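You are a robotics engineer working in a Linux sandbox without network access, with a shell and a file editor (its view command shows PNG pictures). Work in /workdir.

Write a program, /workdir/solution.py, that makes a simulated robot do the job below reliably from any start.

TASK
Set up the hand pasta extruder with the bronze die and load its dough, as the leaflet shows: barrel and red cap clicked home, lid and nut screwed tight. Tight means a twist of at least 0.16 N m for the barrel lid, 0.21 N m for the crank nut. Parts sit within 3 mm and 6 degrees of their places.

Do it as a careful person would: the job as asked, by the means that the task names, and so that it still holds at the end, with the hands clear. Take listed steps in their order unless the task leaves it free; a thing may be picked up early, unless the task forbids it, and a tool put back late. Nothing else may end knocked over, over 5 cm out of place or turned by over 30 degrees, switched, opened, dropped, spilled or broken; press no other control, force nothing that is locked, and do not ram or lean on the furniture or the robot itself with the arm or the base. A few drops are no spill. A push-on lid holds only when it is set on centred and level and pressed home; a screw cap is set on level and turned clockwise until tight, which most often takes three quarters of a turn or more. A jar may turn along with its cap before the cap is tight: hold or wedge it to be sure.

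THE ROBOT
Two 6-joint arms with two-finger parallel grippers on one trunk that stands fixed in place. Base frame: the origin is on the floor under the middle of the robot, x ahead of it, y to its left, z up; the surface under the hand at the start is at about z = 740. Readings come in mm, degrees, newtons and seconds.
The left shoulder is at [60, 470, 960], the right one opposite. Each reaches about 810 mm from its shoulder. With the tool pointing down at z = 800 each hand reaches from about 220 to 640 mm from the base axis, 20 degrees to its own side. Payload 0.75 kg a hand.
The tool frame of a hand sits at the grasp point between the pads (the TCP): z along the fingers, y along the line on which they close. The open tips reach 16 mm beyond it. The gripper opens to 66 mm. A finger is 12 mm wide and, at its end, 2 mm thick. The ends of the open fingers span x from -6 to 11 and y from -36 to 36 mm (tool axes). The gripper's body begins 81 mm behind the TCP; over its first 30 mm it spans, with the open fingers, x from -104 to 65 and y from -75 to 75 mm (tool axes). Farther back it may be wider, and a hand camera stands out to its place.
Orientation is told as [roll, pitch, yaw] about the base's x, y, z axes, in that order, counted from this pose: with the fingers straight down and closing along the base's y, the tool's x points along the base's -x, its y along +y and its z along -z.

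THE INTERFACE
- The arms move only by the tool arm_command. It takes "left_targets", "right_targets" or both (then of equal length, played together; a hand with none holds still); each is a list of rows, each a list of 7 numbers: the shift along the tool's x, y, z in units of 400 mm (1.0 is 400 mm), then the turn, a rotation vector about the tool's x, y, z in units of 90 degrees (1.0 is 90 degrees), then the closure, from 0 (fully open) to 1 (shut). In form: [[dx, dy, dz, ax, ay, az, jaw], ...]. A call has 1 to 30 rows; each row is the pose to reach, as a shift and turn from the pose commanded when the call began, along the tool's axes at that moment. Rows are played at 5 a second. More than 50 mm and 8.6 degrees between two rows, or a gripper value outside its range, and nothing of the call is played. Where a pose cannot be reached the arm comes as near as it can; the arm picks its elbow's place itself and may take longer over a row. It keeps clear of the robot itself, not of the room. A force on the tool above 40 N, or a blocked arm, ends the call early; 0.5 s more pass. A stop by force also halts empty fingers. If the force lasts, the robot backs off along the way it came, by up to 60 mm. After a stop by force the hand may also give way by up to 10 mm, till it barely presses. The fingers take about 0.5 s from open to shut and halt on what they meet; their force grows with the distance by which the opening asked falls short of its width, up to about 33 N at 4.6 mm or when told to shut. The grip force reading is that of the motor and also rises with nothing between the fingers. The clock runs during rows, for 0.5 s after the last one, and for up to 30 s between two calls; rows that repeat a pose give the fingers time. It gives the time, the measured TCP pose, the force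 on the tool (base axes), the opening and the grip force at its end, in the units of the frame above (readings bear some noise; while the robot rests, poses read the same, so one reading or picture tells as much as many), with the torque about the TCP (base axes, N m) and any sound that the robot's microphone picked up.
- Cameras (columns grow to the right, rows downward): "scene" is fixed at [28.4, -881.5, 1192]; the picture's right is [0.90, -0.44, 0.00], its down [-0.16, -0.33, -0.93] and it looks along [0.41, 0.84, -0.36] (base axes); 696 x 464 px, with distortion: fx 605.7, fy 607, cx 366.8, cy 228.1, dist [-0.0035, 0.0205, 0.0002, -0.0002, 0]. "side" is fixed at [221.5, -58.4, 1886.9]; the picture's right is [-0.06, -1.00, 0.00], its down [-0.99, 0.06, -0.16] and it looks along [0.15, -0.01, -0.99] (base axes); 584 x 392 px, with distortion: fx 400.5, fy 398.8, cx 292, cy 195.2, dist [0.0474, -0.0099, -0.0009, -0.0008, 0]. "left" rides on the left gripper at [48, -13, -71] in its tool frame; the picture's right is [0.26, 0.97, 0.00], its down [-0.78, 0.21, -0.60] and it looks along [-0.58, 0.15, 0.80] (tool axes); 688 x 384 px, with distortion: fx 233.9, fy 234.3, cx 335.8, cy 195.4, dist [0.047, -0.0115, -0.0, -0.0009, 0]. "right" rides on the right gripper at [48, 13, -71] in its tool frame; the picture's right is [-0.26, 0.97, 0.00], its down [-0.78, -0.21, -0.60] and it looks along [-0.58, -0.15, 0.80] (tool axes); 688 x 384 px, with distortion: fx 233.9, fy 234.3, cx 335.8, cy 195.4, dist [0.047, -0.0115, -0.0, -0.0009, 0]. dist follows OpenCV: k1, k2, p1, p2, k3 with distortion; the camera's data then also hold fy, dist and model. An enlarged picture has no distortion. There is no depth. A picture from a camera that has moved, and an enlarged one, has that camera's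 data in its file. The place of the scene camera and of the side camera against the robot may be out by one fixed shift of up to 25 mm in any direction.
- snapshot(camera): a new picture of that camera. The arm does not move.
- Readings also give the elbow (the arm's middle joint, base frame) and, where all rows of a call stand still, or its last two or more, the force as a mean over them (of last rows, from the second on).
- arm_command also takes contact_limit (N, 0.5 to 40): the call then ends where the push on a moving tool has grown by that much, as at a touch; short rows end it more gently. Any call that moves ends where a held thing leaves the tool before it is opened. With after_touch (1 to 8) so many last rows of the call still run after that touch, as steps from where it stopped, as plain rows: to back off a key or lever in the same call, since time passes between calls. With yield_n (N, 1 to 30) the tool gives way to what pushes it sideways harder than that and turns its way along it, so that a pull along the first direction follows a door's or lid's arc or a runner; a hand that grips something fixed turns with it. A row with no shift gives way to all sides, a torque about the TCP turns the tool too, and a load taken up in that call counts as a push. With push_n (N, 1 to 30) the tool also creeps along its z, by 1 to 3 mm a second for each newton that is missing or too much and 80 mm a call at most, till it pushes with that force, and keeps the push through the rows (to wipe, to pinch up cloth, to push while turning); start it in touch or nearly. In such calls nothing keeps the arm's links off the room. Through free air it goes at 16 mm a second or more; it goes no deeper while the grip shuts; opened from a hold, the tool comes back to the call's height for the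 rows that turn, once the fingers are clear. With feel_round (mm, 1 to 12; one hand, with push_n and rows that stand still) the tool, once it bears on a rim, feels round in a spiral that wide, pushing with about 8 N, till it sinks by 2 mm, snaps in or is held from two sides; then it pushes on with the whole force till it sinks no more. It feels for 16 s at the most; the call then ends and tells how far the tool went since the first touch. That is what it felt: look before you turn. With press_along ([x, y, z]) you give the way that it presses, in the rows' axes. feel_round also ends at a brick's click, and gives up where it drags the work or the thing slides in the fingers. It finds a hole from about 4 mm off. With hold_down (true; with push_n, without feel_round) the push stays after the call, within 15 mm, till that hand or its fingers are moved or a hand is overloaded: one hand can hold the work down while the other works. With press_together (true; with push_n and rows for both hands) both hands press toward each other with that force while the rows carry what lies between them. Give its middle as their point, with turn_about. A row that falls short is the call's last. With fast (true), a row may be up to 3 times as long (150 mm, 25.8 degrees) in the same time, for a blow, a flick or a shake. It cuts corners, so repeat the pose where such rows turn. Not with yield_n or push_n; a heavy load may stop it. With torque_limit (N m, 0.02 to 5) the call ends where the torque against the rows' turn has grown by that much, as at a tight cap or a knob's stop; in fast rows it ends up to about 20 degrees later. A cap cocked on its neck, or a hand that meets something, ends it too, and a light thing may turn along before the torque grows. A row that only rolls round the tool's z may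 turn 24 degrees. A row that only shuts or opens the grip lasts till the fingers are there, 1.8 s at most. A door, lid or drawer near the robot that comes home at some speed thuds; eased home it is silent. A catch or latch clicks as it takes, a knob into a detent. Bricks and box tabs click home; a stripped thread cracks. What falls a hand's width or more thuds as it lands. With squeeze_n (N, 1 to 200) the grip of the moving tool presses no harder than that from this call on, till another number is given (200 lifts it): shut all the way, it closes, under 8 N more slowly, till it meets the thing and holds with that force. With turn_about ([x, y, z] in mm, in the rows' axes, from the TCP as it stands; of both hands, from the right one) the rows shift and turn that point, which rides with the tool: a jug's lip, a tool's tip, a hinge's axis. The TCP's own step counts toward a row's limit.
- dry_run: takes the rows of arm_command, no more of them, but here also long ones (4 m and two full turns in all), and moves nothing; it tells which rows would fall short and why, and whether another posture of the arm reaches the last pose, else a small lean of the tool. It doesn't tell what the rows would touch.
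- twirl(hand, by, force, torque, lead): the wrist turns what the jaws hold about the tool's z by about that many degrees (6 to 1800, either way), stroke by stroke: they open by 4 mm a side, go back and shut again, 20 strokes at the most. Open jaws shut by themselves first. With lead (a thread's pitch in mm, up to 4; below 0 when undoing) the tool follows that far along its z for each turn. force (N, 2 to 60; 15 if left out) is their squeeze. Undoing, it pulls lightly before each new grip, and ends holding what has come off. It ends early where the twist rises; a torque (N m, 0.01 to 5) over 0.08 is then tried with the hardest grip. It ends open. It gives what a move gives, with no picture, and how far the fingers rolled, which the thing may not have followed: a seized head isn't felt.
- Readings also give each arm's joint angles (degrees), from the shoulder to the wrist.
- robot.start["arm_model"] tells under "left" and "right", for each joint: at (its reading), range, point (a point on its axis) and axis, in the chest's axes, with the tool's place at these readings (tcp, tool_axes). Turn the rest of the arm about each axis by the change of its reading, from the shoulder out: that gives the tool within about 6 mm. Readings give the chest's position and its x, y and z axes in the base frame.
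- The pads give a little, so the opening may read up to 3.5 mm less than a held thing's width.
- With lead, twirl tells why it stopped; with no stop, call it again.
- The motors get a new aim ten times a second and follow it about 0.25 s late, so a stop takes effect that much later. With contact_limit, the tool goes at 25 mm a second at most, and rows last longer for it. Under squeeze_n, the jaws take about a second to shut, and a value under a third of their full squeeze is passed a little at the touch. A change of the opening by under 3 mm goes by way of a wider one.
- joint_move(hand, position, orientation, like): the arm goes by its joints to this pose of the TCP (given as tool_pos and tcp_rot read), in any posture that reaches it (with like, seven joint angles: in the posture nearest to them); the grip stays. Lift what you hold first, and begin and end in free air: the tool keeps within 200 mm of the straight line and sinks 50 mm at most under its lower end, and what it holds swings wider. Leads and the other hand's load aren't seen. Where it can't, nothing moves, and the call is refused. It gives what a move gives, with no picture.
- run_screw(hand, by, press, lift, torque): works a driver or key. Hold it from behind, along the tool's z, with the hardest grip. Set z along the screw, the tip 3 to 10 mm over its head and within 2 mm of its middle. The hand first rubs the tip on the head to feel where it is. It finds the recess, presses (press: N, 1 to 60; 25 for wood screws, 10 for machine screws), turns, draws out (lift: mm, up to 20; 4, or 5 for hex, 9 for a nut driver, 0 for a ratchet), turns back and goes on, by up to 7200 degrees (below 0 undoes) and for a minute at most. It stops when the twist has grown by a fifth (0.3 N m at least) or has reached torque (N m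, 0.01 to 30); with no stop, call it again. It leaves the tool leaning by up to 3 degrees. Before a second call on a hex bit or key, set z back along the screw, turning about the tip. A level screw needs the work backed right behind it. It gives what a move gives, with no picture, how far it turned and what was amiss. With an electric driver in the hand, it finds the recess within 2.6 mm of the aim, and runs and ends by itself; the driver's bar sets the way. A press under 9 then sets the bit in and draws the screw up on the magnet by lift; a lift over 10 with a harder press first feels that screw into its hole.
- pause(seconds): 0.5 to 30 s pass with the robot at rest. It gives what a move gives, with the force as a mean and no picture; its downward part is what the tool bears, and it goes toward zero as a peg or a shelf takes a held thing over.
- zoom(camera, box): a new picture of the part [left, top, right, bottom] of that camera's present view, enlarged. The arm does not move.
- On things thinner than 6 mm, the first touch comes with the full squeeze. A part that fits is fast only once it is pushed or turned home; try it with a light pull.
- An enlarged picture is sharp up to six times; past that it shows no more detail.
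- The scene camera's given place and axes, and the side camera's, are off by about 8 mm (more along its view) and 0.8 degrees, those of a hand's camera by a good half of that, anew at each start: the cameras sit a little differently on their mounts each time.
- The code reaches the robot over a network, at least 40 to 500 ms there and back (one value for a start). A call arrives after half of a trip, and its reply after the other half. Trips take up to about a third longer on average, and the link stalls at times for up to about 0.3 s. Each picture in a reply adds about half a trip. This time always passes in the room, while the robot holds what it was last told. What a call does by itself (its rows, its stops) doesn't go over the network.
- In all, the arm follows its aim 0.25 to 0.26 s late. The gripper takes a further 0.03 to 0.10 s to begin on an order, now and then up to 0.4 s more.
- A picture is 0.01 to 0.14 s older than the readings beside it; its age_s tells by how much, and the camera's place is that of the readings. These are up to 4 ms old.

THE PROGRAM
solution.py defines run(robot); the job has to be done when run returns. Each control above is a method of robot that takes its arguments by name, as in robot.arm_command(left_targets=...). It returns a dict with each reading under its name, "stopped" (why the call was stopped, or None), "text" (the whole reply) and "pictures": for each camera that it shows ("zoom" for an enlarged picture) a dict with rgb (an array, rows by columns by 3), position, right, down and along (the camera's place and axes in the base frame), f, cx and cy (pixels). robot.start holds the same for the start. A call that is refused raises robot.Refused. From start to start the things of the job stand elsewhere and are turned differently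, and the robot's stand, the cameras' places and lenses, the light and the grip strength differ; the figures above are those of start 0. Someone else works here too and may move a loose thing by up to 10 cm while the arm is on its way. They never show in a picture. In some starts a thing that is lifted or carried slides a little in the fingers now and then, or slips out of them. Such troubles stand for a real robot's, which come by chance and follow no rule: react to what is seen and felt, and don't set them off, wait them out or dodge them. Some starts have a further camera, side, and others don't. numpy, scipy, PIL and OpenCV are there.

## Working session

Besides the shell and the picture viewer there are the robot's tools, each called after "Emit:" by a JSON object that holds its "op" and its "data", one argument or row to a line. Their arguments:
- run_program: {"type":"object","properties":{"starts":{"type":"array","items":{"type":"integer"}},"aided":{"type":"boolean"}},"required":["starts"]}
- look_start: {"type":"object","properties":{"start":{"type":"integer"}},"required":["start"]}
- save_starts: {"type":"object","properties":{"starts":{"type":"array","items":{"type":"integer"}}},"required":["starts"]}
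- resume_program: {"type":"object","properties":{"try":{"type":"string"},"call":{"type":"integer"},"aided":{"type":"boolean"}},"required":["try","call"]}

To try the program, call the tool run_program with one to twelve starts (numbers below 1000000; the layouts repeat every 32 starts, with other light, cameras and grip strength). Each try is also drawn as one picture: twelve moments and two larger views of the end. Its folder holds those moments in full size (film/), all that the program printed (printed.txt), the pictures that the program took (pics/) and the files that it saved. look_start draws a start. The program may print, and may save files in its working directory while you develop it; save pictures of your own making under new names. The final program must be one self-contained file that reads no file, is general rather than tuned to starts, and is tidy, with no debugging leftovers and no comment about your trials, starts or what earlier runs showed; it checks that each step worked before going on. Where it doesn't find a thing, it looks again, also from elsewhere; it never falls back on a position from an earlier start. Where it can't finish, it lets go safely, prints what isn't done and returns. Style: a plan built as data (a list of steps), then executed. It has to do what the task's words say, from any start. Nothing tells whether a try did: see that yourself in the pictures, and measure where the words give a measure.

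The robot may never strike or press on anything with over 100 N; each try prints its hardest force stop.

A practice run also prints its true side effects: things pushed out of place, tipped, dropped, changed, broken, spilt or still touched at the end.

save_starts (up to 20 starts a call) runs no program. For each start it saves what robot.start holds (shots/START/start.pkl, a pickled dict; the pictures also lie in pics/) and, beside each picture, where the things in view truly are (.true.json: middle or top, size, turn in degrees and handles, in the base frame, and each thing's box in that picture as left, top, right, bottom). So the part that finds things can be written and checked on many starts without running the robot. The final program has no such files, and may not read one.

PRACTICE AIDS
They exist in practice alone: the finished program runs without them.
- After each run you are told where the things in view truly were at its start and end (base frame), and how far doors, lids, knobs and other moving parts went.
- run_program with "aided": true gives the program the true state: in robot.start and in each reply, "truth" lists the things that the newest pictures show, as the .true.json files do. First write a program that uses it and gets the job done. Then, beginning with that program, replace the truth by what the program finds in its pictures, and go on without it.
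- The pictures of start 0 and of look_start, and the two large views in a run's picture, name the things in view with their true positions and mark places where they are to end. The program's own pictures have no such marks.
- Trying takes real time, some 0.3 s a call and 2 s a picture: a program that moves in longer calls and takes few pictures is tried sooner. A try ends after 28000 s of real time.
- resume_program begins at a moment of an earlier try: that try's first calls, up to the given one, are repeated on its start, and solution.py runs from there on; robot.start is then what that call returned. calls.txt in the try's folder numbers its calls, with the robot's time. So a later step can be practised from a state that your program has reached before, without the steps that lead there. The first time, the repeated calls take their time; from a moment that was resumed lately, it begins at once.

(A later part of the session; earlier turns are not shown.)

```bash
cd /workdir && wc -l src/*.py && cat tools/dry.py && cat tools/dryall
```

```text
   110 src/10_geometry.py
   229 src/20_solids.py
   211 src/30_vision.py
   141 src/40_linkage.py
   140 src/50_parts.py
   104 src/55_search.py
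   378 src/60_hand.py
   118 src/70_finding.py
   195 src/75_parts_finding.py
   353 src/80_handling.py
   432 src/85_fitting.py
   103 src/87_checking.py
    65 src/90_plan.py
    21 src/base0.py
    74 src/kin0.py
  2674 total
# kinematic stub: python3 tools/dry.py [-v] layouts...
exec(open('/workdir/tools/lib.py').read())
import traceback,re
np.set_printoptions(precision=1)
VERB='-v' in sys.argv; LOG=[]
def log(*a):
    s=' '.join(f'{x:.1f}' if isinstance(x,float) else str(x) for x in a); LOG.append(s)
    if VERB and not any(k in s for k in('close in','peck','  down','VERIFY','stroke','set down','press')): print(s)
def brief(*a): return ''
true=brief
def truth(s):
    T=[]
    for f in sorted(glob.glob(f'/workdir/shots/{s}/pics/*.true.json')):
        d=json.load(open(f))
        for t in d if isinstance(d,list) else d['things']:
            if not any(u['name']==t['name'] and u['centre']==t['centre'] for u in T if 'centre' in u) and 'centre' in t: T.append(t)
    return T
def truepose(t):
    n=TN[t['name']]; sh=KINDS[n].shape; R=turn('z',t['yaw']+(90 if n=='stand' else 0))
    if n=='barrel' and t['tilt']>80: R=R@turn('y',6)
    if n in('crank','barrel') and t['tilt']>45: R=R@turn('x',t['tilt'])
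    P=shift(*t['centre'])@R@shift(*-sh.middle)
    if n!='barrel' or t['tilt']<45: P[2,3]=max(740,t['foot_top_z'][0])+(11 if n=='crank' else 0)
    return P
def things_of(s):
    out=[]
    for t in truth(s):
        if t['name'] in TN:
            n=TN[t['name']]; out.append(Part(n if n!='ball' else 'second ball' if any(p.name=='first ball' for p in out) else 'first ball',truepose(t)))
    get={p.name:p for p in out}
    if 'stand' not in get: get['stand']=Part('stand',shift(165,115)@shift(*get['steel die'].pose[:3,3])); out.append(get['stand'])
    x,y,a={1:(325,5,2),10:(260,-76,5),11:(272,122,-2),12:(337,27,0),13:(308,-91,1),18:(306,68,-6),4:(307,-31,-6),6:(299,-38,-1),7:(316,-33,-2)}.get(s,(315,0,0))
    return out+[Part('leaflet',get['stand'].pose@shift(x,y)@turn('z',a)@shift(-96.5)),Part('wall',get['stand'].pose@shift(0,690))]
PLAN0=list(PLAN)
class S: rows=0; hits=[]
def _follow(self,path,wrench=None,**o):
    path=np.array(path); assert np.isfinite(path).all(); S.rows+=len(path)+6
    for t in self.cell.but(self.held)+self.other.bodies:
        r=self.room(path[::2],[t],self.width,TABLE*(t.name=='wall')).min()
        if r<-1.5 and sys._getframe(3).f_code.co_name!='lead': S.hits.append(f'{self.side}/{t.name or "platform"} {r:.0f} in {sys._getframe(3).f_code.co_name}'); log('HIT',S.hits[-1])
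    self.joints=path[-1]; self.update(); return np.zeros(6)
def _wait(self,rows,**o):
    self.width=self.width if self.held and self.jaw==1 else 66*(1-self.jaw); S.rows+=rows+3; self.update()
def grasp(hand,part): hand.jaw=1; hand.width=hand.grip.width-1; hand.update(); S.rows+=8
_insp=inspect
def _inspect(cell):
    P={n:cell[n].local for n in('crank','wire arm')}; _insp(cell); S.n+=1
    for n in P: cell[n].local=P[n]
    cell['barrel'].local=shift(z=77)@turn('x',S.n==1 and 1.5 or 0)@turn('z',-90)
    if S.n==2: cell['wire arm'].local=cell['wire arm'].local@turn('z',8)
def stub():
    Hand.follow=_follow; Hand.wait=_wait; Hand.sync=lambda s:None; Hand.zoom=lambda s,*a:type('V',(),{'camera':None})()
    Screw.tighten=ScrewNut.tighten=lambda s,a,b:s.sink(999)
    g=globals(); g['sight']=lambda *a:True; g['measure']=lambda *a:1.0; g['match']=g['sight']; g['Outline']=lambda *a:type('O',(),{'support':lambda s,x:0})(); g['inspect']=_inspect
def offline(s):
    cell=Cell(Still(s)); cell.floor=TABLE; cell.things=things_of(s); r=np.random.default_rng(s+int(os.environ.get('SEED',0))*100)
    for h in cell.hands:
        h.linkage.errors=r.normal(size=18)*[2,2,2,.2,.2,.2,4,4,4,.2,.2,.2,0,.4,.4,2,2,3]; h.joints=h.linkage.joints(pointing(own_side(h,PARKING),0,10)); h.update()
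    return cell
def play(s,cell=None):
    cell=cell or offline(s); S.rows=S.n=0; t0=time.process_time(); out=[]
    PLAN[:]=__import__("copy").deepcopy(PLAN0)
    for text,step in PLAN:
        if step in (survey,get_bearings): continue
        LOG.clear(); S.hits=[]; cell.heard='snap'; log('STEP',text); t1=time.process_time(); tag=(getattr(step,'names',0) or [text.replace(' ','_')])[0].replace(' ','')
        if hasattr(step,'names') and not cell[step.names[0]]: out.append(tag+':unseen'); continue
        try: step(cell); e=''
        except Trouble as x:
            e=' FAIL '+str(x)
            if VERB: print(traceback.format_exc()[-700:])
            if '-x' in sys.argv: return cell
            for h in cell.hands:
                if h.held: h.held.ride(None)
                h.held=None; h.joints=h.linkage.joints(pointing(own_side(h,PARKING),0,10)); h.update()
            if hasattr(step,'names'): step.part.ride(step.base); step.part.local=getattr(step,'rest',step.seat)
            elif hasattr(step,'sink'): step.sink(9999)
        n=sum(l.startswith('take') for l in LOG); dt=time.process_time()-t1
        c=[float(re.search(r' (inf|[\d.]+)',l)[1]) for l in LOG if l.startswith('fetch')]; e+=''.join(' piv'+l.split()[1] for l in LOG if l.startswith('  pivot')); n+=tag.startswith('bring')*(n>0)
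        if e or n>1 or S.hits or dt>12 or c and c[-1]>9: out.append(f"{tag}:"+(f'{n}x' if n>1 else '')+(f' c{c[-1]:.0f}' if c and c[-1]>9 else '')+(f' {dt:.0f}s' if dt>12 else '')+e+(' HIT '+','.join(sorted(set(S.hits))[:2]) if S.hits else ''))
    print(f"L{s} ring{cell['stand'].pose[:2,3].round().astype(int)} {S.rows/5:.0f}s cpu{time.process_time()-t0:.0f} |",' | '.join(out),flush=True)
    return cell
if __name__=='__main__':
    stub()
    for a in sys.argv[1:]:
        if a.isdigit(): cell=play(int(a))
#!/bin/bash
export OMP_NUM_THREADS=1 OPENBLAS_NUM_THREADS=1; cd /workdir
printf '%s\n' "$@" | xargs -P2 -n1 python3 tools/dry.py 2>&1 | sed 's/there is no way to grip/NOGRIP/g; s/bring_out[a-z_]*/OUT/' | sort -V
```

```bash
cd /workdir && cat src/50_parts.py
```

```text
# ---------------------------------------------------------------- the parts

TILTS = np.arange(-150, 151, 5.0)
ALL_ROUND = np.arange(0, 360, 7.5)


class Grip:
    """A place at which a part is held: tool poses in the part's frame, by tilt and heading.

    The fingertips reach `past` mm beyond the place, but stay above the height `low`. The open fingers
    have `play` on either side; with `aside`, one of them stands that much farther off, with `roll`, higher.
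    """

    def __init__(self, place, width, headings=ALL_ROUND, past=7, low=-99, squeeze=200, cost=0, play=6, aside=0, roll=0):
        self.place, self.width, self.squeeze, self.cost = np.array(place, float), width, squeeze, cost
        self.opening = min(width + 2 * play + abs(aside), 66.0)
        self.poses = pointing(place, np.array(headings, float), TILTS[:, None], roll) @ shift(-2, aside / 2, past - 16)
        lowest = carry(self.poses, [(-4, 0, 16), (8, 0, 16)])[..., 2].min(-1)
        self.poses[..., 2, 3] += np.maximum(low - lowest, 0)


class Kind:
    """A sort of thing. `period` is the turn about its axis after which it fits the same; 0 if it is round."""

    def __init__(self, colour, solids, period, *grips):
        self.colour, self.shape, self.period, self.grips = colour, Shape(*solids), period, grips
        cells = self.shape.skin // np.clip(self.shape.radius / 6, 7, 14)
        self.probes = self.shape.skin[np.unique(cells, axis=0, return_index=True)[1]]
        self.centre = self.shape.skin.mean(0)

    def twins(self, pose):
        """All poses that fit like this one."""
        return pose @ turn("z", np.arange(0, 360, self.period or 5))

    def rests(self):
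        """The poses in which it stays on a level surface, found by letting it topple; upright comes first."""
        corners = self.shape.skin[ConvexHull(self.shape.skin).vertices] - self.centre
        random, poses = np.random.default_rng(0), [np.eye(4)]
        for down in ((0, -1, 0), (0, 1, 0), (-1, 0, 0), (1, 0, 0), (0.02, 0, 1))[0 if self.period else 3:]:
            for size in np.geomspace(0.04, 0.002, 300):
                tries = unit(np.r_[[down], down + size * random.normal(size=(30, 3))])
                down = tries[(tries @ corners.T).max(1).argmin()]
            if all(-down @ pose[2, :3] < 0.95 for pose in poses):
                poses.append(self.lowered(aligning(down, -UP)))
        return poses

    def lowered(self, pose):
        return shift(z=-carry(pose, self.shape.skin)[:, 2].min()) @ pose


def peg(r, low, high, bevel, at=np.eye(4)):
    return Lathe([(0, low), (r, low), (r, high - bevel), (r - bevel, high), (0, high)], at)


def tube(inner, outer, low, high, at=np.eye(4)):
    return Lathe([(inner, low), (outer, low), (outer, high), (inner, high)], at)


RAILS = 14.6    # the height at which the pan slides in
POST = shift(0, 87.9)
HOPPER = shift(64)
HANDLE = shift(85.8)
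DIE = Lathe([(0, 0), (23.8, 0), (24.4, 0.6), (24.4, 7.4), (6.4, 7.8), (6.4, 20.7), (5.3, 21.8), (0, 21.8)])
BOW = [(6.6, 0, 2.1), (24.2, -30, 2.1), (103.7, -30, 2.1), (131, 0, 2.1)]

KINDS = {
    "stand": Kind("slate", [
        rounded_box((-80, 100), (-100, 112), (2.7, 14.6), 4.5),
        rounded_box((58, 91.6), (-19.9, 19.9), (9, 91.1), 3.9),
        Lathe([(20.6, 65.7), (33.9, 65.7), (33.9, 91), (26.7, 91), (25.5, 90.4), (25.5, 69.4), (20.6, 69.4)]),
        box((29, 60), (-14.9, 14.9), (69.9, 88.6)),
        Lathe([(0, 14.6), (7.9, 14.6), (7.9, 52.2), (4, 52.2), (4, 82.3), (3, 83.3), (0, 83.3)], POST),
        box((-71.4, 49.7), (52, 57.8), (14.6, 19.1)),
        box((-71.4, 49.7), (-57.8, -52), (14.6, 19.1))], 360),
    "pan": Kind("plain", [
        Lathe([(0, 0), *arc(3.9, 4.3, 4.3, -90, 0), (8.2, 20), (7, 20), *arc(5, 3.5, 2, 0, -90), (0, 1.5)],
              half=(41.8, 56.7))], 180,
        *[Grip((0, y, 12), 2, (0, 180), low=5) for y in (-64, 64)],
        *[Grip((x, y, 12), 2, (90, 270), low=5) for x in (-49, 49) for y in (-40, 40)]),
    "wire arm": Kind("plain", [
        tube(4.3, 8.9, 0.4, 19.7), peg(7.4, 0.2, 23.8, 2, shift(134.6)),
        *[rod(a, b, 2.3) for a, b in zip(BOW, BOW[1:])], unseen(rod(BOW[0], BOW[-1], 0.5))], 360,
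        Grip((0, 0, 10), 17.8, past=6, low=3)),
    "die": Kind("bronze", [DIE], 0, Grip((0, 0, 16), 12.8, past=5, low=10, play=4)),
    "steel die": Kind("plain", [DIE], 0),
    "cap": Kind("red", [peg(8.4, 0.4, 16.1, 2)], 0, Grip((0, 0, 9), 17, past=6, low=3)),
    "barrel": Kind("pale", [
        Lathe([(20.2, 0), (24, 0), (24.9, 0.9), (24.9, 15.2), (31.1, 15.2), (31.1, 20.3), (25, 20.3), (25, 150),
               (20.2, 150)]),
        Lathe([(0, 27), (20.8, 27), (20.8, 105), (17.3, 105), (17.3, 30), (0, 30)], HOPPER),
        Hull([(x, y, z) for y in (-12.3, 12.3) for x, z in ((22, 22.8), (47, 22.8), (22, 60.6), (47, 86.2))])], 360,
        Grip((0, 0, 130), 50, past=10, play=8), Grip((0, 0, 88), 50, past=9, play=5, cost=1.5)),
    "funnel": Kind("pale", [
        Lathe([(21.6, 0.4), (24.6, 0.4), (24.6, 8), (29.6, 36), (26.4, 36), (17.4, 8), (21.6, 8)], crease=60)], 0,
        Grip((0, 0, 34), 57, past=10)),
    "auger": Kind("plain", [
        tube(0, 7, 0, 155.1), box((-4.7, 4.7), (-4.7, 4.7), (155.1, 175.6)), peg(2.7, 175.6, 188.8, 1),
        Flight(19.2, 4.3, 125.8, 24, 0, 2), box((-18, 18), (-2, 2), (0, 4)), box((-2, 2), (-18, 18), (0, 4))], 90,
        Grip((0, 0, 148), 14)),
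    "lid": Kind("pale", [
        Lathe([(26, 0.5), (29.5, 0.5), (29.5, 17.6), (11.9, 17.8), (11.9, 29.7), (7.7, 29.7), (7.7, 13), (26, 13)])], 0,
        Grip((0, 0, 10), 59, past=8, low=3)),
    "crank": Kind("plain", [
        tube(0, 10.9, 0, 21.6), box((8, 95.2), (-6.4, 6.4), (16, 21.7)),
        Lathe([(0, 21.7), (9.4, 21.7), (10.9, 23.7), (10.9, 61.7), (6.9, 65.7), (0, 65.7)], HANDLE)], 360,
        Grip((85.8, 0, 42), 21.8)),
    "nut": Kind("black", [Lathe([(0, 0.4), (14.1, 0.4), (14.1, 13.4), (11, 18), (0, 18)], crease=30)], 0,
                Grip((0, 0, 8), 28, past=9, low=2.5)),
    "ball": Kind("yellow", [Lathe([(0, 0), *arc(0, 15.3, 15.5, -75, 75, 11), (0, 30.6)])], 0,
                 Grip((0, 0, 15), 31, past=4, squeeze=8, play=4),
                 *[Grip((0, 0, 17), 31, past=6, squeeze=8, play=4, aside=aside, cost=4) for aside in (-26, 26)],
                 *[Grip((0, 0, 16), 31, past=5, squeeze=8, play=4, roll=roll, cost=4) for roll in (-24, 24)]),
    "pusher": Kind("pale", [
        Lathe([(0, 0), (14.6, 0), (16.1, 1.5), (16.1, 5.6), (0, 5.6)]), tube(0, 16.1, 40.5, 44.7),
        box((-15.5, 15.5), (-1.5, 1.5), (5.6, 40.5)), box((-1.5, 1.5), (-15.5, 15.5), (5.6, 40.5)),
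        box((-6, 6), (-8, 8), (44.7, 54)), tube(14.4, 20.7, -5.9, 5.9, shift(z=72) @ turn("y", 90))], 180,
        Grip((0, 0, 88), 12, (90, 270), past=10), Grip((0, 0, 72), 41.4, (0, 180), cost=1)),
    "board": Kind("floury", [box((-55, 55), (-35, 35), (0, 8))], 180),
    "block": Kind("beech", [box((-85, 85), (-38, 38), (0, 20))], 180),
    "leaflet": Kind("pale", [
        Hull([(x, y, z) for y in (-210, 210) for x, z in ((0, 0), (137, 265), (140, 263), (4, 0))], 6)], 360),
    "wall": Kind("plain", [Hull(list(itertools.product((-700, 700), (0, 100), (0, 900))), 200)], 360),
}
KINDS["ball"].rests = [np.eye(4)]
LOOSE = ["pan", "die", "first ball", "second ball", "cap", "board", "block", "steel die", "wire arm", "funnel", "nut",
         "pusher", "barrel", "lid", "crank", "auger"]


class Part(Body):
    """A thing on the table; its name ends with that of its kind."""

    def __init__(self, name, pose):
        self.kind = KINDS.get(name) or KINDS[name.split()[-1]]
        self.home = pose
        super().__init__(self.kind.shape, pose, name=name)

    @property
    def points(self):
        return carry(self.pose, self.kind.probes)
```

```bash
cd /workdir && cat src/80_handling.py
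```

```text
# ---------------------------------------------------------------- choosing grips

STAND_OFF = 70.0
RETREAT = np.array([shift(z=-back) for back in np.linspace(0, STAND_OFF, 15)])
LIFT = np.array([shift(z=15), shift(z=50)])
SLANTED_LIFTS = [np.array([shift(*carry(turn("z", heading), (out, 0, up)) * share) for share in (0.3, 1)])
                 for out, up in ((30, 45), (60, 30), (90, 15)) for heading in range(0, 360, 45)]
IN_HAND = (3, 3, 4, 4)
SLIDES = np.array([shift(x, 0, z) for x in (0, -7, 7) for z in (0, -7, 7)] + list(turn("y", (-36, -24, -12, 12, 24, 36))))
TURNING_LOAD = 140000    # a part's bulk, in points of its skin, times its lever at which it may turn in the fingers
GRAZE = 3.0    # how much larger than the hand its model of spheres is
EASY = 9.0    # the effort above which a part had better be set down and taken anew
HARD = 8.0    # the effort at one end of a move above which it is worth making room


def effort(hand, part, pose, way, grip, tools, margin=20):
    """What it costs to take or leave the part at a pose, for tool poses in its frame; infinite if it cannot be done.

    `way` lists the shifts by which the held part passes on its way from that pose.
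    """
    empty = [pose @ tools @ shift(z=-back) for back in (0, 8, 20, 40, STAND_OFF)]
    postures = hand.linkage.joints(np.array(empty + [step @ pose @ tools for step in way]))
    costs = hand.strain(postures, margin).max(0) + (lean(empty[0] @ turn("x", 180)) / 60) ** 2
    costs[np.ptp(postures, axis=0).max(-1) > 60] = np.inf
    levers = np.cross(pose[:3, :3] @ (part.kind.centre - grip.place), UP)
    costs += np.abs(empty[0][..., :3, 1] @ levers * len(part.shape.skin) / TURNING_LOAD) ** 3
    for tried in hand.tried:
        costs += 5 * np.exp(-(((empty[0] - tried) / [0.7, 0.7, 0.7, 30]) ** 2).sum((-1, -2)))
    room, ghost = np.full(costs.shape, 30.0), Part(part.name, pose)
    floor = min(TABLE, ghost.points[:, 2].min())
    for k, batch in enumerate(postures):
        fit_so_far = np.isfinite(costs) & (room > -GRAZE)
        if fit_so_far.any():
            free = hand.room(batch[fit_so_far], hand.cell.but(part), grip.opening)
            if k < len(empty):
                free = np.minimum(free, 4 * hand.room(batch[fit_so_far], [ghost], grip.opening, floor) - 1)
            room[fit_so_far] = np.minimum(room[fit_so_far], free)
    return np.where(room > -GRAZE, costs + 8 / np.maximum(room, 1) + 6 * np.maximum(1 - room, 0), np.inf)


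def efforts(cell, part, pose, way, alike=False):
    """The efforts for both hands and all grips; with `alike`, any pose that looks like this one will do."""
    table, period = {}, part.kind.period
    for hand, grip in itertools.product(cell.hands, part.kind.grips):
        twins = part.kind.twins(np.eye(4)) if alike and period else np.eye(4)[None]
        costs = effort(hand, part, pose, way, grip, twins[:, None, None] @ grip.poses, 20 if alike else 12).min(0)
        table[hand, grip] = costs.min(1, keepdims=True) if alike and not period else costs
    return table


def least_of(table):
    return min(costs.min() for costs in table.values())


def cheapest(taking, leaving):
    """The (cost, hand, grip, tool pose) that does best for both ends of a move."""
    choices = []
    for (hand, grip), costs in taking.items():
        costs = costs + leaving[hand, grip] + grip.cost
        best = np.unravel_index(costs.argmin(), costs.shape)
        choices.append((costs[best], hand, grip, grip.poses[best]))
    return min(choices, key=first)


def best_twin(hand, goal, way):
    """Of the poses that look like the goal, the one to which the held part is brought most easily."""
    part = hand.held
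    twins = part.kind.twins(np.eye(4))
    costs = effort(hand, part, goal, way, hand.grip, twins @ inv(part.local))
    if np.isinf(costs.min()):
        postures = hand.linkage.joints(goal @ twins @ inv(part.local))
        costs = -np.minimum(hand.room(postures, hand.cell.but(part), hand.grip.opening), hand.linkage.slack(postures))
    return goal @ twins[costs.argmin()]


def way_up(cell, part):
    """The shifts by which a part is lifted: straight up, or out from under what overhangs it."""
    def room(lift):
        path = part.points + np.outer(np.linspace(0, 1, 9), lift[-1, :3, 3])[:, None]
        away = np.min([thing.distance(path.reshape(-1, 3)) for thing in cell.but(part)], 0).reshape(9, -1).min(1)
        return min(away[1:].min() - min(away[0], 6), -0.5)

    return LIFT if room(LIFT) == -0.5 else max([LIFT] + SLANTED_LIFTS, key=room)


def free_places(cell, part, shunned=(), rest=np.eye(4)):
    """Poses for a part at roomy places on the table, before the stand and to either side of it."""
    front = cell["stand"].pose[0, 3] + TOP_MIDDLE[0] - TOP_HALF[0]
    rest = shift(*-carry(rest, part.shape.middle)[:2]) @ rest
    reach = norm(carry(rest, part.shape.skin)[:, :2], axis=1).max() + 5
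    grid = np.array(list(itertools.product(np.arange(front + reach + 25, 520, 10), np.arange(-450, 451, 10.0))))
    others = np.concatenate([thing.points for thing in cell.things if thing is not part])
    room = cKDTree(others[:, :2]).query(grid)[0] - reach
    for thing in shunned:
        room[norm(grid - thing.middle[:2], axis=1) < thing.shape.radius + reach + 40] = -999
    spots = []
    for wish in ((330, 0), (380, -130), (380, 130), (400, -280), (400, 280)):
        k = (np.minimum(room, 55) - 0.2 * norm(grid - wish, axis=1)).argmax()
        if room[k] > 12 and all(norm(grid[k] - spot) > 50 for spot in spots):
            spots.append(grid[k])
    yaws = range(0, 360 if 1 < lean(rest) < 179 else part.kind.period or 1, 45)
    return [shift(*spot, TABLE) @ turn("z", yaw) @ rest for spot in spots for yaw in yaws]


def tippy(part):
    """Whether a part hardly stands by itself, so that it had better be laid down or not let go at all."""
    return part.name == "barrel"


def stopover(cell, part, taking, leaving=None, shunned=()):
    """The (effort, first move, pose) of the best way to the goal by way of a place on the table."""
    best = (np.inf, None, None)
    for rest in part.kind.rests[2::-1] if tippy(part) else [np.eye(4)]:
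        for pose in free_places(cell, part, shunned, rest):
            onward = 30 * (tippy(part) and lean(rest) < 1)
            if onward < best[0]:
                onward += cheapest(efforts(cell, part, pose, LIFT), leaving or dict.fromkeys(taking, 0))[0]
            if onward < best[0]:
                move = cheapest(taking, efforts(cell, part, pose, LIFT, True))
                best = min(best, (move[0] + onward, move, pose), key=first)
            if best[0] < EASY + least_of(taking):
                return best
    return best


def best_pivot(cell, part, taking, leaving):
    """Like a stopover, but for a part that is not let go: the hand tilts round it, by the angle given last."""
    best = (np.inf, None, None, None)
    usable = [key for key in taking if np.isfinite(taking[key].min(0) + leaving[key].min(0)).any()]
    for pose, (hand, grip) in itertools.product(free_places(cell, part), usable):
        halfway = effort(hand, part, pose, LIFT, grip, grip.poses)
        for heading in range(halfway.shape[1]):
            for low, high in stretches(np.isfinite(halfway[:, heading])):
                legs = [(costs[hand, grip] + halfway)[low:high + 1, heading] for costs in (taking, leaving)]
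                start, end = low + np.argmin(legs, 1)
                move = (np.min(legs, 1).sum() + grip.cost, hand, grip, grip.poses[start, heading])
                best = min(best, (move[0], move, pose, TILTS[end] - TILTS[start]), key=first)
        if best[0] < EASY:
            break
    return best


# ---------------------------------------------------------------- handling a part

def close_in(hand, pose, within=2.5):
    """Moves the fingers along their length to a pose, and again with a corrected aim if they miss it."""
    offset, away = np.zeros(3), norm(gap(hand.tool.pose, pose)[:3])
    for attempt in range(3):
        if attempt:
            hand.glide(shift(*offset) @ pose @ shift(z=-25), 8)
        hand.glide(shift(*offset) @ pose, 8, via=[] if attempt else [pose @ shift(z=-0.6 * away)])
        miss = gap(hand.tool.pose, pose)[:3]
        log('  close in', miss)  #dev
        if norm(miss) < within + attempt:
            return
        offset += np.clip(0.6 * miss, -2.5, 2.5)
    raise Trouble(f"the {hand.side} hand does not get there")


def grasp(hand, part):
    hand.shut(hand.grip.squeeze)
    if not -5 < hand.width - hand.grip.width < 2.5:
        raise Trouble(f"the {part.name} is not between the fingers")


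def take(hand, part, grip, tool, lift):
    """Lifts a part with the tool at a given pose in its frame, unless it is no longer where it was."""
    planned = part.pose @ tool
    hand.tried.append(planned)
    go(hand, planned @ shift(z=-STAND_OFF))
    hand.open()
    if not sight(hand, part, at_rest(part)):
        hand.cell.note(part, found=False)
        return False
    moved = gap(planned, part.pose @ tool)
    log('take', part.name, hand.side, 'tilt', 180 - lean(tool), 'moved', moved)  #dev
    if norm(moved) < 8:
        hand.engage(grip)
        close_in(hand, part.pose @ tool)
        grasp(hand, part)
        hand.held, part.home = part, part.pose
        part.ride(hand.tool)
        part.local = shift(y=-carry(part.local, grip.place)[1]) @ part.local
        bring(hand, lift @ part.pose)
        check_hold(hand)
    return hand.held is part


def bring(hand, pose, pace=8.0, wrench=None, via=()):
    """Moves the held part straight to a pose, or by way of others."""
    grip = inv(hand.held.local)
    hand.glide(pose @ grip, pace, wrench, [stop @ grip for stop in via])


def swing(hand, axis, tool, end, pace, **options):
    """Takes the tool, given in the frame `axis`, round that frame's z axis to an angle."""
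    start = end + wrap(bearing((inv(axis) @ hand.tool.pose @ inv(tool))[:, 0]) - end)
    hand.trace(axis @ turn("z", np.linspace(start, end, 120)) @ tool, abs(end - start) / pace, **options)


def check_hold(hand):
    """Measures how the part sits in the fingers, in which it may have slid or turned. In doubt both hands look."""
    part, other = hand.held, hand.other
    if hand.width > hand.grip.width - 8:
        view, pads = hand.zoom(part.points, 18), hand.tool.pose @ shift(2, 0, 8)
        if match([view], part, IN_HAND, [part.pose], 0.78):
            return
        if other.unseen(part.points, other.tool.pose, [part]) > 0.4 or norm(part.middle - other.tool.middle) > 450:
            other.open()
            other.travel(other.vantage(part.points, 280, 30, part.middle - view.eye, ignore=[part]))
        if match([view, other.zoom(part.points, 25)], part, IN_HAND, pads @ SLIDES @ inv(pads) @ part.pose, 0.5):
            return
    raise Trouble(f"the {part.name} has slipped")


def release(hand):
    """Opens the fingers and draws them back."""
    if hand.held:
        hand.held.ride(None)
    opening, hand.held, hand.grip = hand.grip.opening, None, None
    hand.open(min(max(opening, hand.width + 6), 66))
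    poses = hand.tool.pose @ RETREAT
    slack = hand.linkage.slack(hand.linkage.joints(poses))
    hand.glide(poses[np.minimum.accumulate(slack) >= min(slack[0], -2)][-1], 10)


def lower(hand, pose):
    """Stands the held part at a pose on the table, even if it cannot be made out in the fingers."""
    part = hand.held
    go(hand, LIFT[-1] @ pose @ inv(part.local))
    with contextlib.suppress(Trouble):
        check_hold(hand)
    bring(hand, shift(z=15) @ pose)
    bring(hand, shift(z=-2) @ pose, 3)
    log('  set down', gap(pose, part.pose))  #dev


def set_down(hand, pose):
    part = hand.held
    lower(hand, pose)
    release(hand)
    part.pose = pose


def pivot(hand, pose, angle):
    """Stands the held part on the table, tilts the hand round it in a light pinch, and lifts it again."""
    part = hand.held
    lower(hand, pose)
    park(hand.other)
    hand.shut(3)
    axis, pose = hand.tool.pose @ shift(*carry(part.local, hand.grip.place)) @ turn("x", 90), part.pose
    try:
        swing(hand, axis, inv(axis) @ hand.tool.pose, angle, 2.5)
    finally:
        part.pose = pose
    log('  pivot', angle, carry(part.local, hand.grip.place), hand.width, hand.reply['grasp_force'])  #dev
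    grasp(hand, part)
    bring(hand, LIFT[-1] @ pose)
    check_hold(hand)


def make_room(cell, part, pose, way, alike=False):
    """The efforts for a part at a pose, after moving off any loose parts that bar the way there."""
    def difficulty(gone):
        for other in gone:
            cell.note(other, found=False)
        table, load = efforts(cell, part, pose, way, alike), carry(way @ pose, part.kind.probes).reshape(-1, 3)
        hit = alike and any(other.distance(load).min() < 6 for other in cell.loose_parts(part))
        for other in gone:
            cell.note(other)
        return min(least_of(table), 50) + 50 * hit, table

    now, table = difficulty([])
    if now < HARD:
        return table
    barring = cell.loose_parts(Part(part.name, pose))[:6]
    enough = max(difficulty(barring)[0] + 3, HARD)
    for other in barring[::-1] if now > enough else ():
        if difficulty([thing for thing in barring if thing is not other])[0] < enough:
            barring.remove(other)
    for other in barring if now > enough else ():
        set_aside(cell, other, Part(part.name, way[-1] @ pose))
    return difficulty([])[1]


def set_aside(cell, part, *shunned):
    for _ in range(4):
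        if part in cell.missing:
            find_again(cell, part)
        taking = efforts(cell, part, part.pose, LIFT)
        cost, move, pose = stopover(cell, part, taking, shunned=[part, *shunned])
        log('aside', part.name, cost)  #dev
        if np.isinf(cost):
            break
        if take(move[1], part, *move[2:], LIFT[-1]):
            return set_down(move[1], best_twin(move[1], pose, LIFT))
    raise Trouble(f"the {part.name} cannot be moved aside")


def fetch(cell, part, goal, way, lift=None):
    """Takes up a part in a grip in which it can be brought to the goal. Returns the hand."""
    leaving = make_room(cell, part, goal, way, True)
    for _ in range(8):
        if part in cell.missing:
            find_again(cell, part)
        lift = way_up(cell, part) if lift is None else lift
        taking = make_room(cell, part, part.pose, lift)
        move = cheapest(taking, leaving)
        plans = [(move[0], move, None, None)]
        if move[0] > (EASY if len(lift) > 1 else 50):
            plans += [best_pivot(cell, part, taking, leaving) if tippy(part) else
                      (*stopover(cell, part, taking, leaving), None)]
        if tippy(part) and min(plans, key=first)[0] > least_of(taking) + 20:
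            plans = [(*stopover(cell, part, taking), None)]
        cost, move, pose, angle = min(plans, key=first)
        log('fetch', part.name, *[p[0] for p in plans], *([] if pose is None else [pose[:2, 3], bearing(pose[:, 0]), angle]), '' if lift is LIFT else lift[-1, :3, 3])  #dev
        if np.isinf(cost):
            raise Trouble(f"there is no way to grip the {part.name}")
        hand = move[1]
        if take(hand, part, *move[2:], lift[-1]):
            if angle:
                pivot(hand, pose, angle)
            if pose is None or angle is not None:
                return hand
            set_down(hand, best_twin(hand, pose, LIFT))
        lift = None
    raise Trouble(f"the {part.name} could not be taken")


def put_away(hand):
    """Sets the held part down where it lay, or else in whatever way its place in the fingers allows."""
    part = hand.held
    poses = [pose for rest in part.kind.rests for pose in free_places(hand.cell, part, rest=rest)]
    choices = []
    for pose in [part.home] * bool(part.home[2, 3] < TABLE + 45) + poses:
        twins = part.kind.twins(np.eye(4))
        costs = effort(hand, part, pose, LIFT, hand.grip, twins @ inv(part.local)) + lean(pose) / 10
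        choices.append((costs.min() + 3 * (pose is not part.home), pose @ twins[costs.argmin()]))
    set_down(hand, min(choices, key=first)[1])


def let_go(hand):
    """Frees a hand after a mishap: what it still holds goes back where it lay, what it has lost is listed as missing."""
    part = hand.held
    if part:
        with contextlib.suppress(Stopped):
            hand.wait(8)
        if hand.width > 3 or sight(hand, part, IN_HAND):
            put_away(hand)
        else:
            hand.cell.note(part, found=False)
    if hand.grip:
        release(hand)
```

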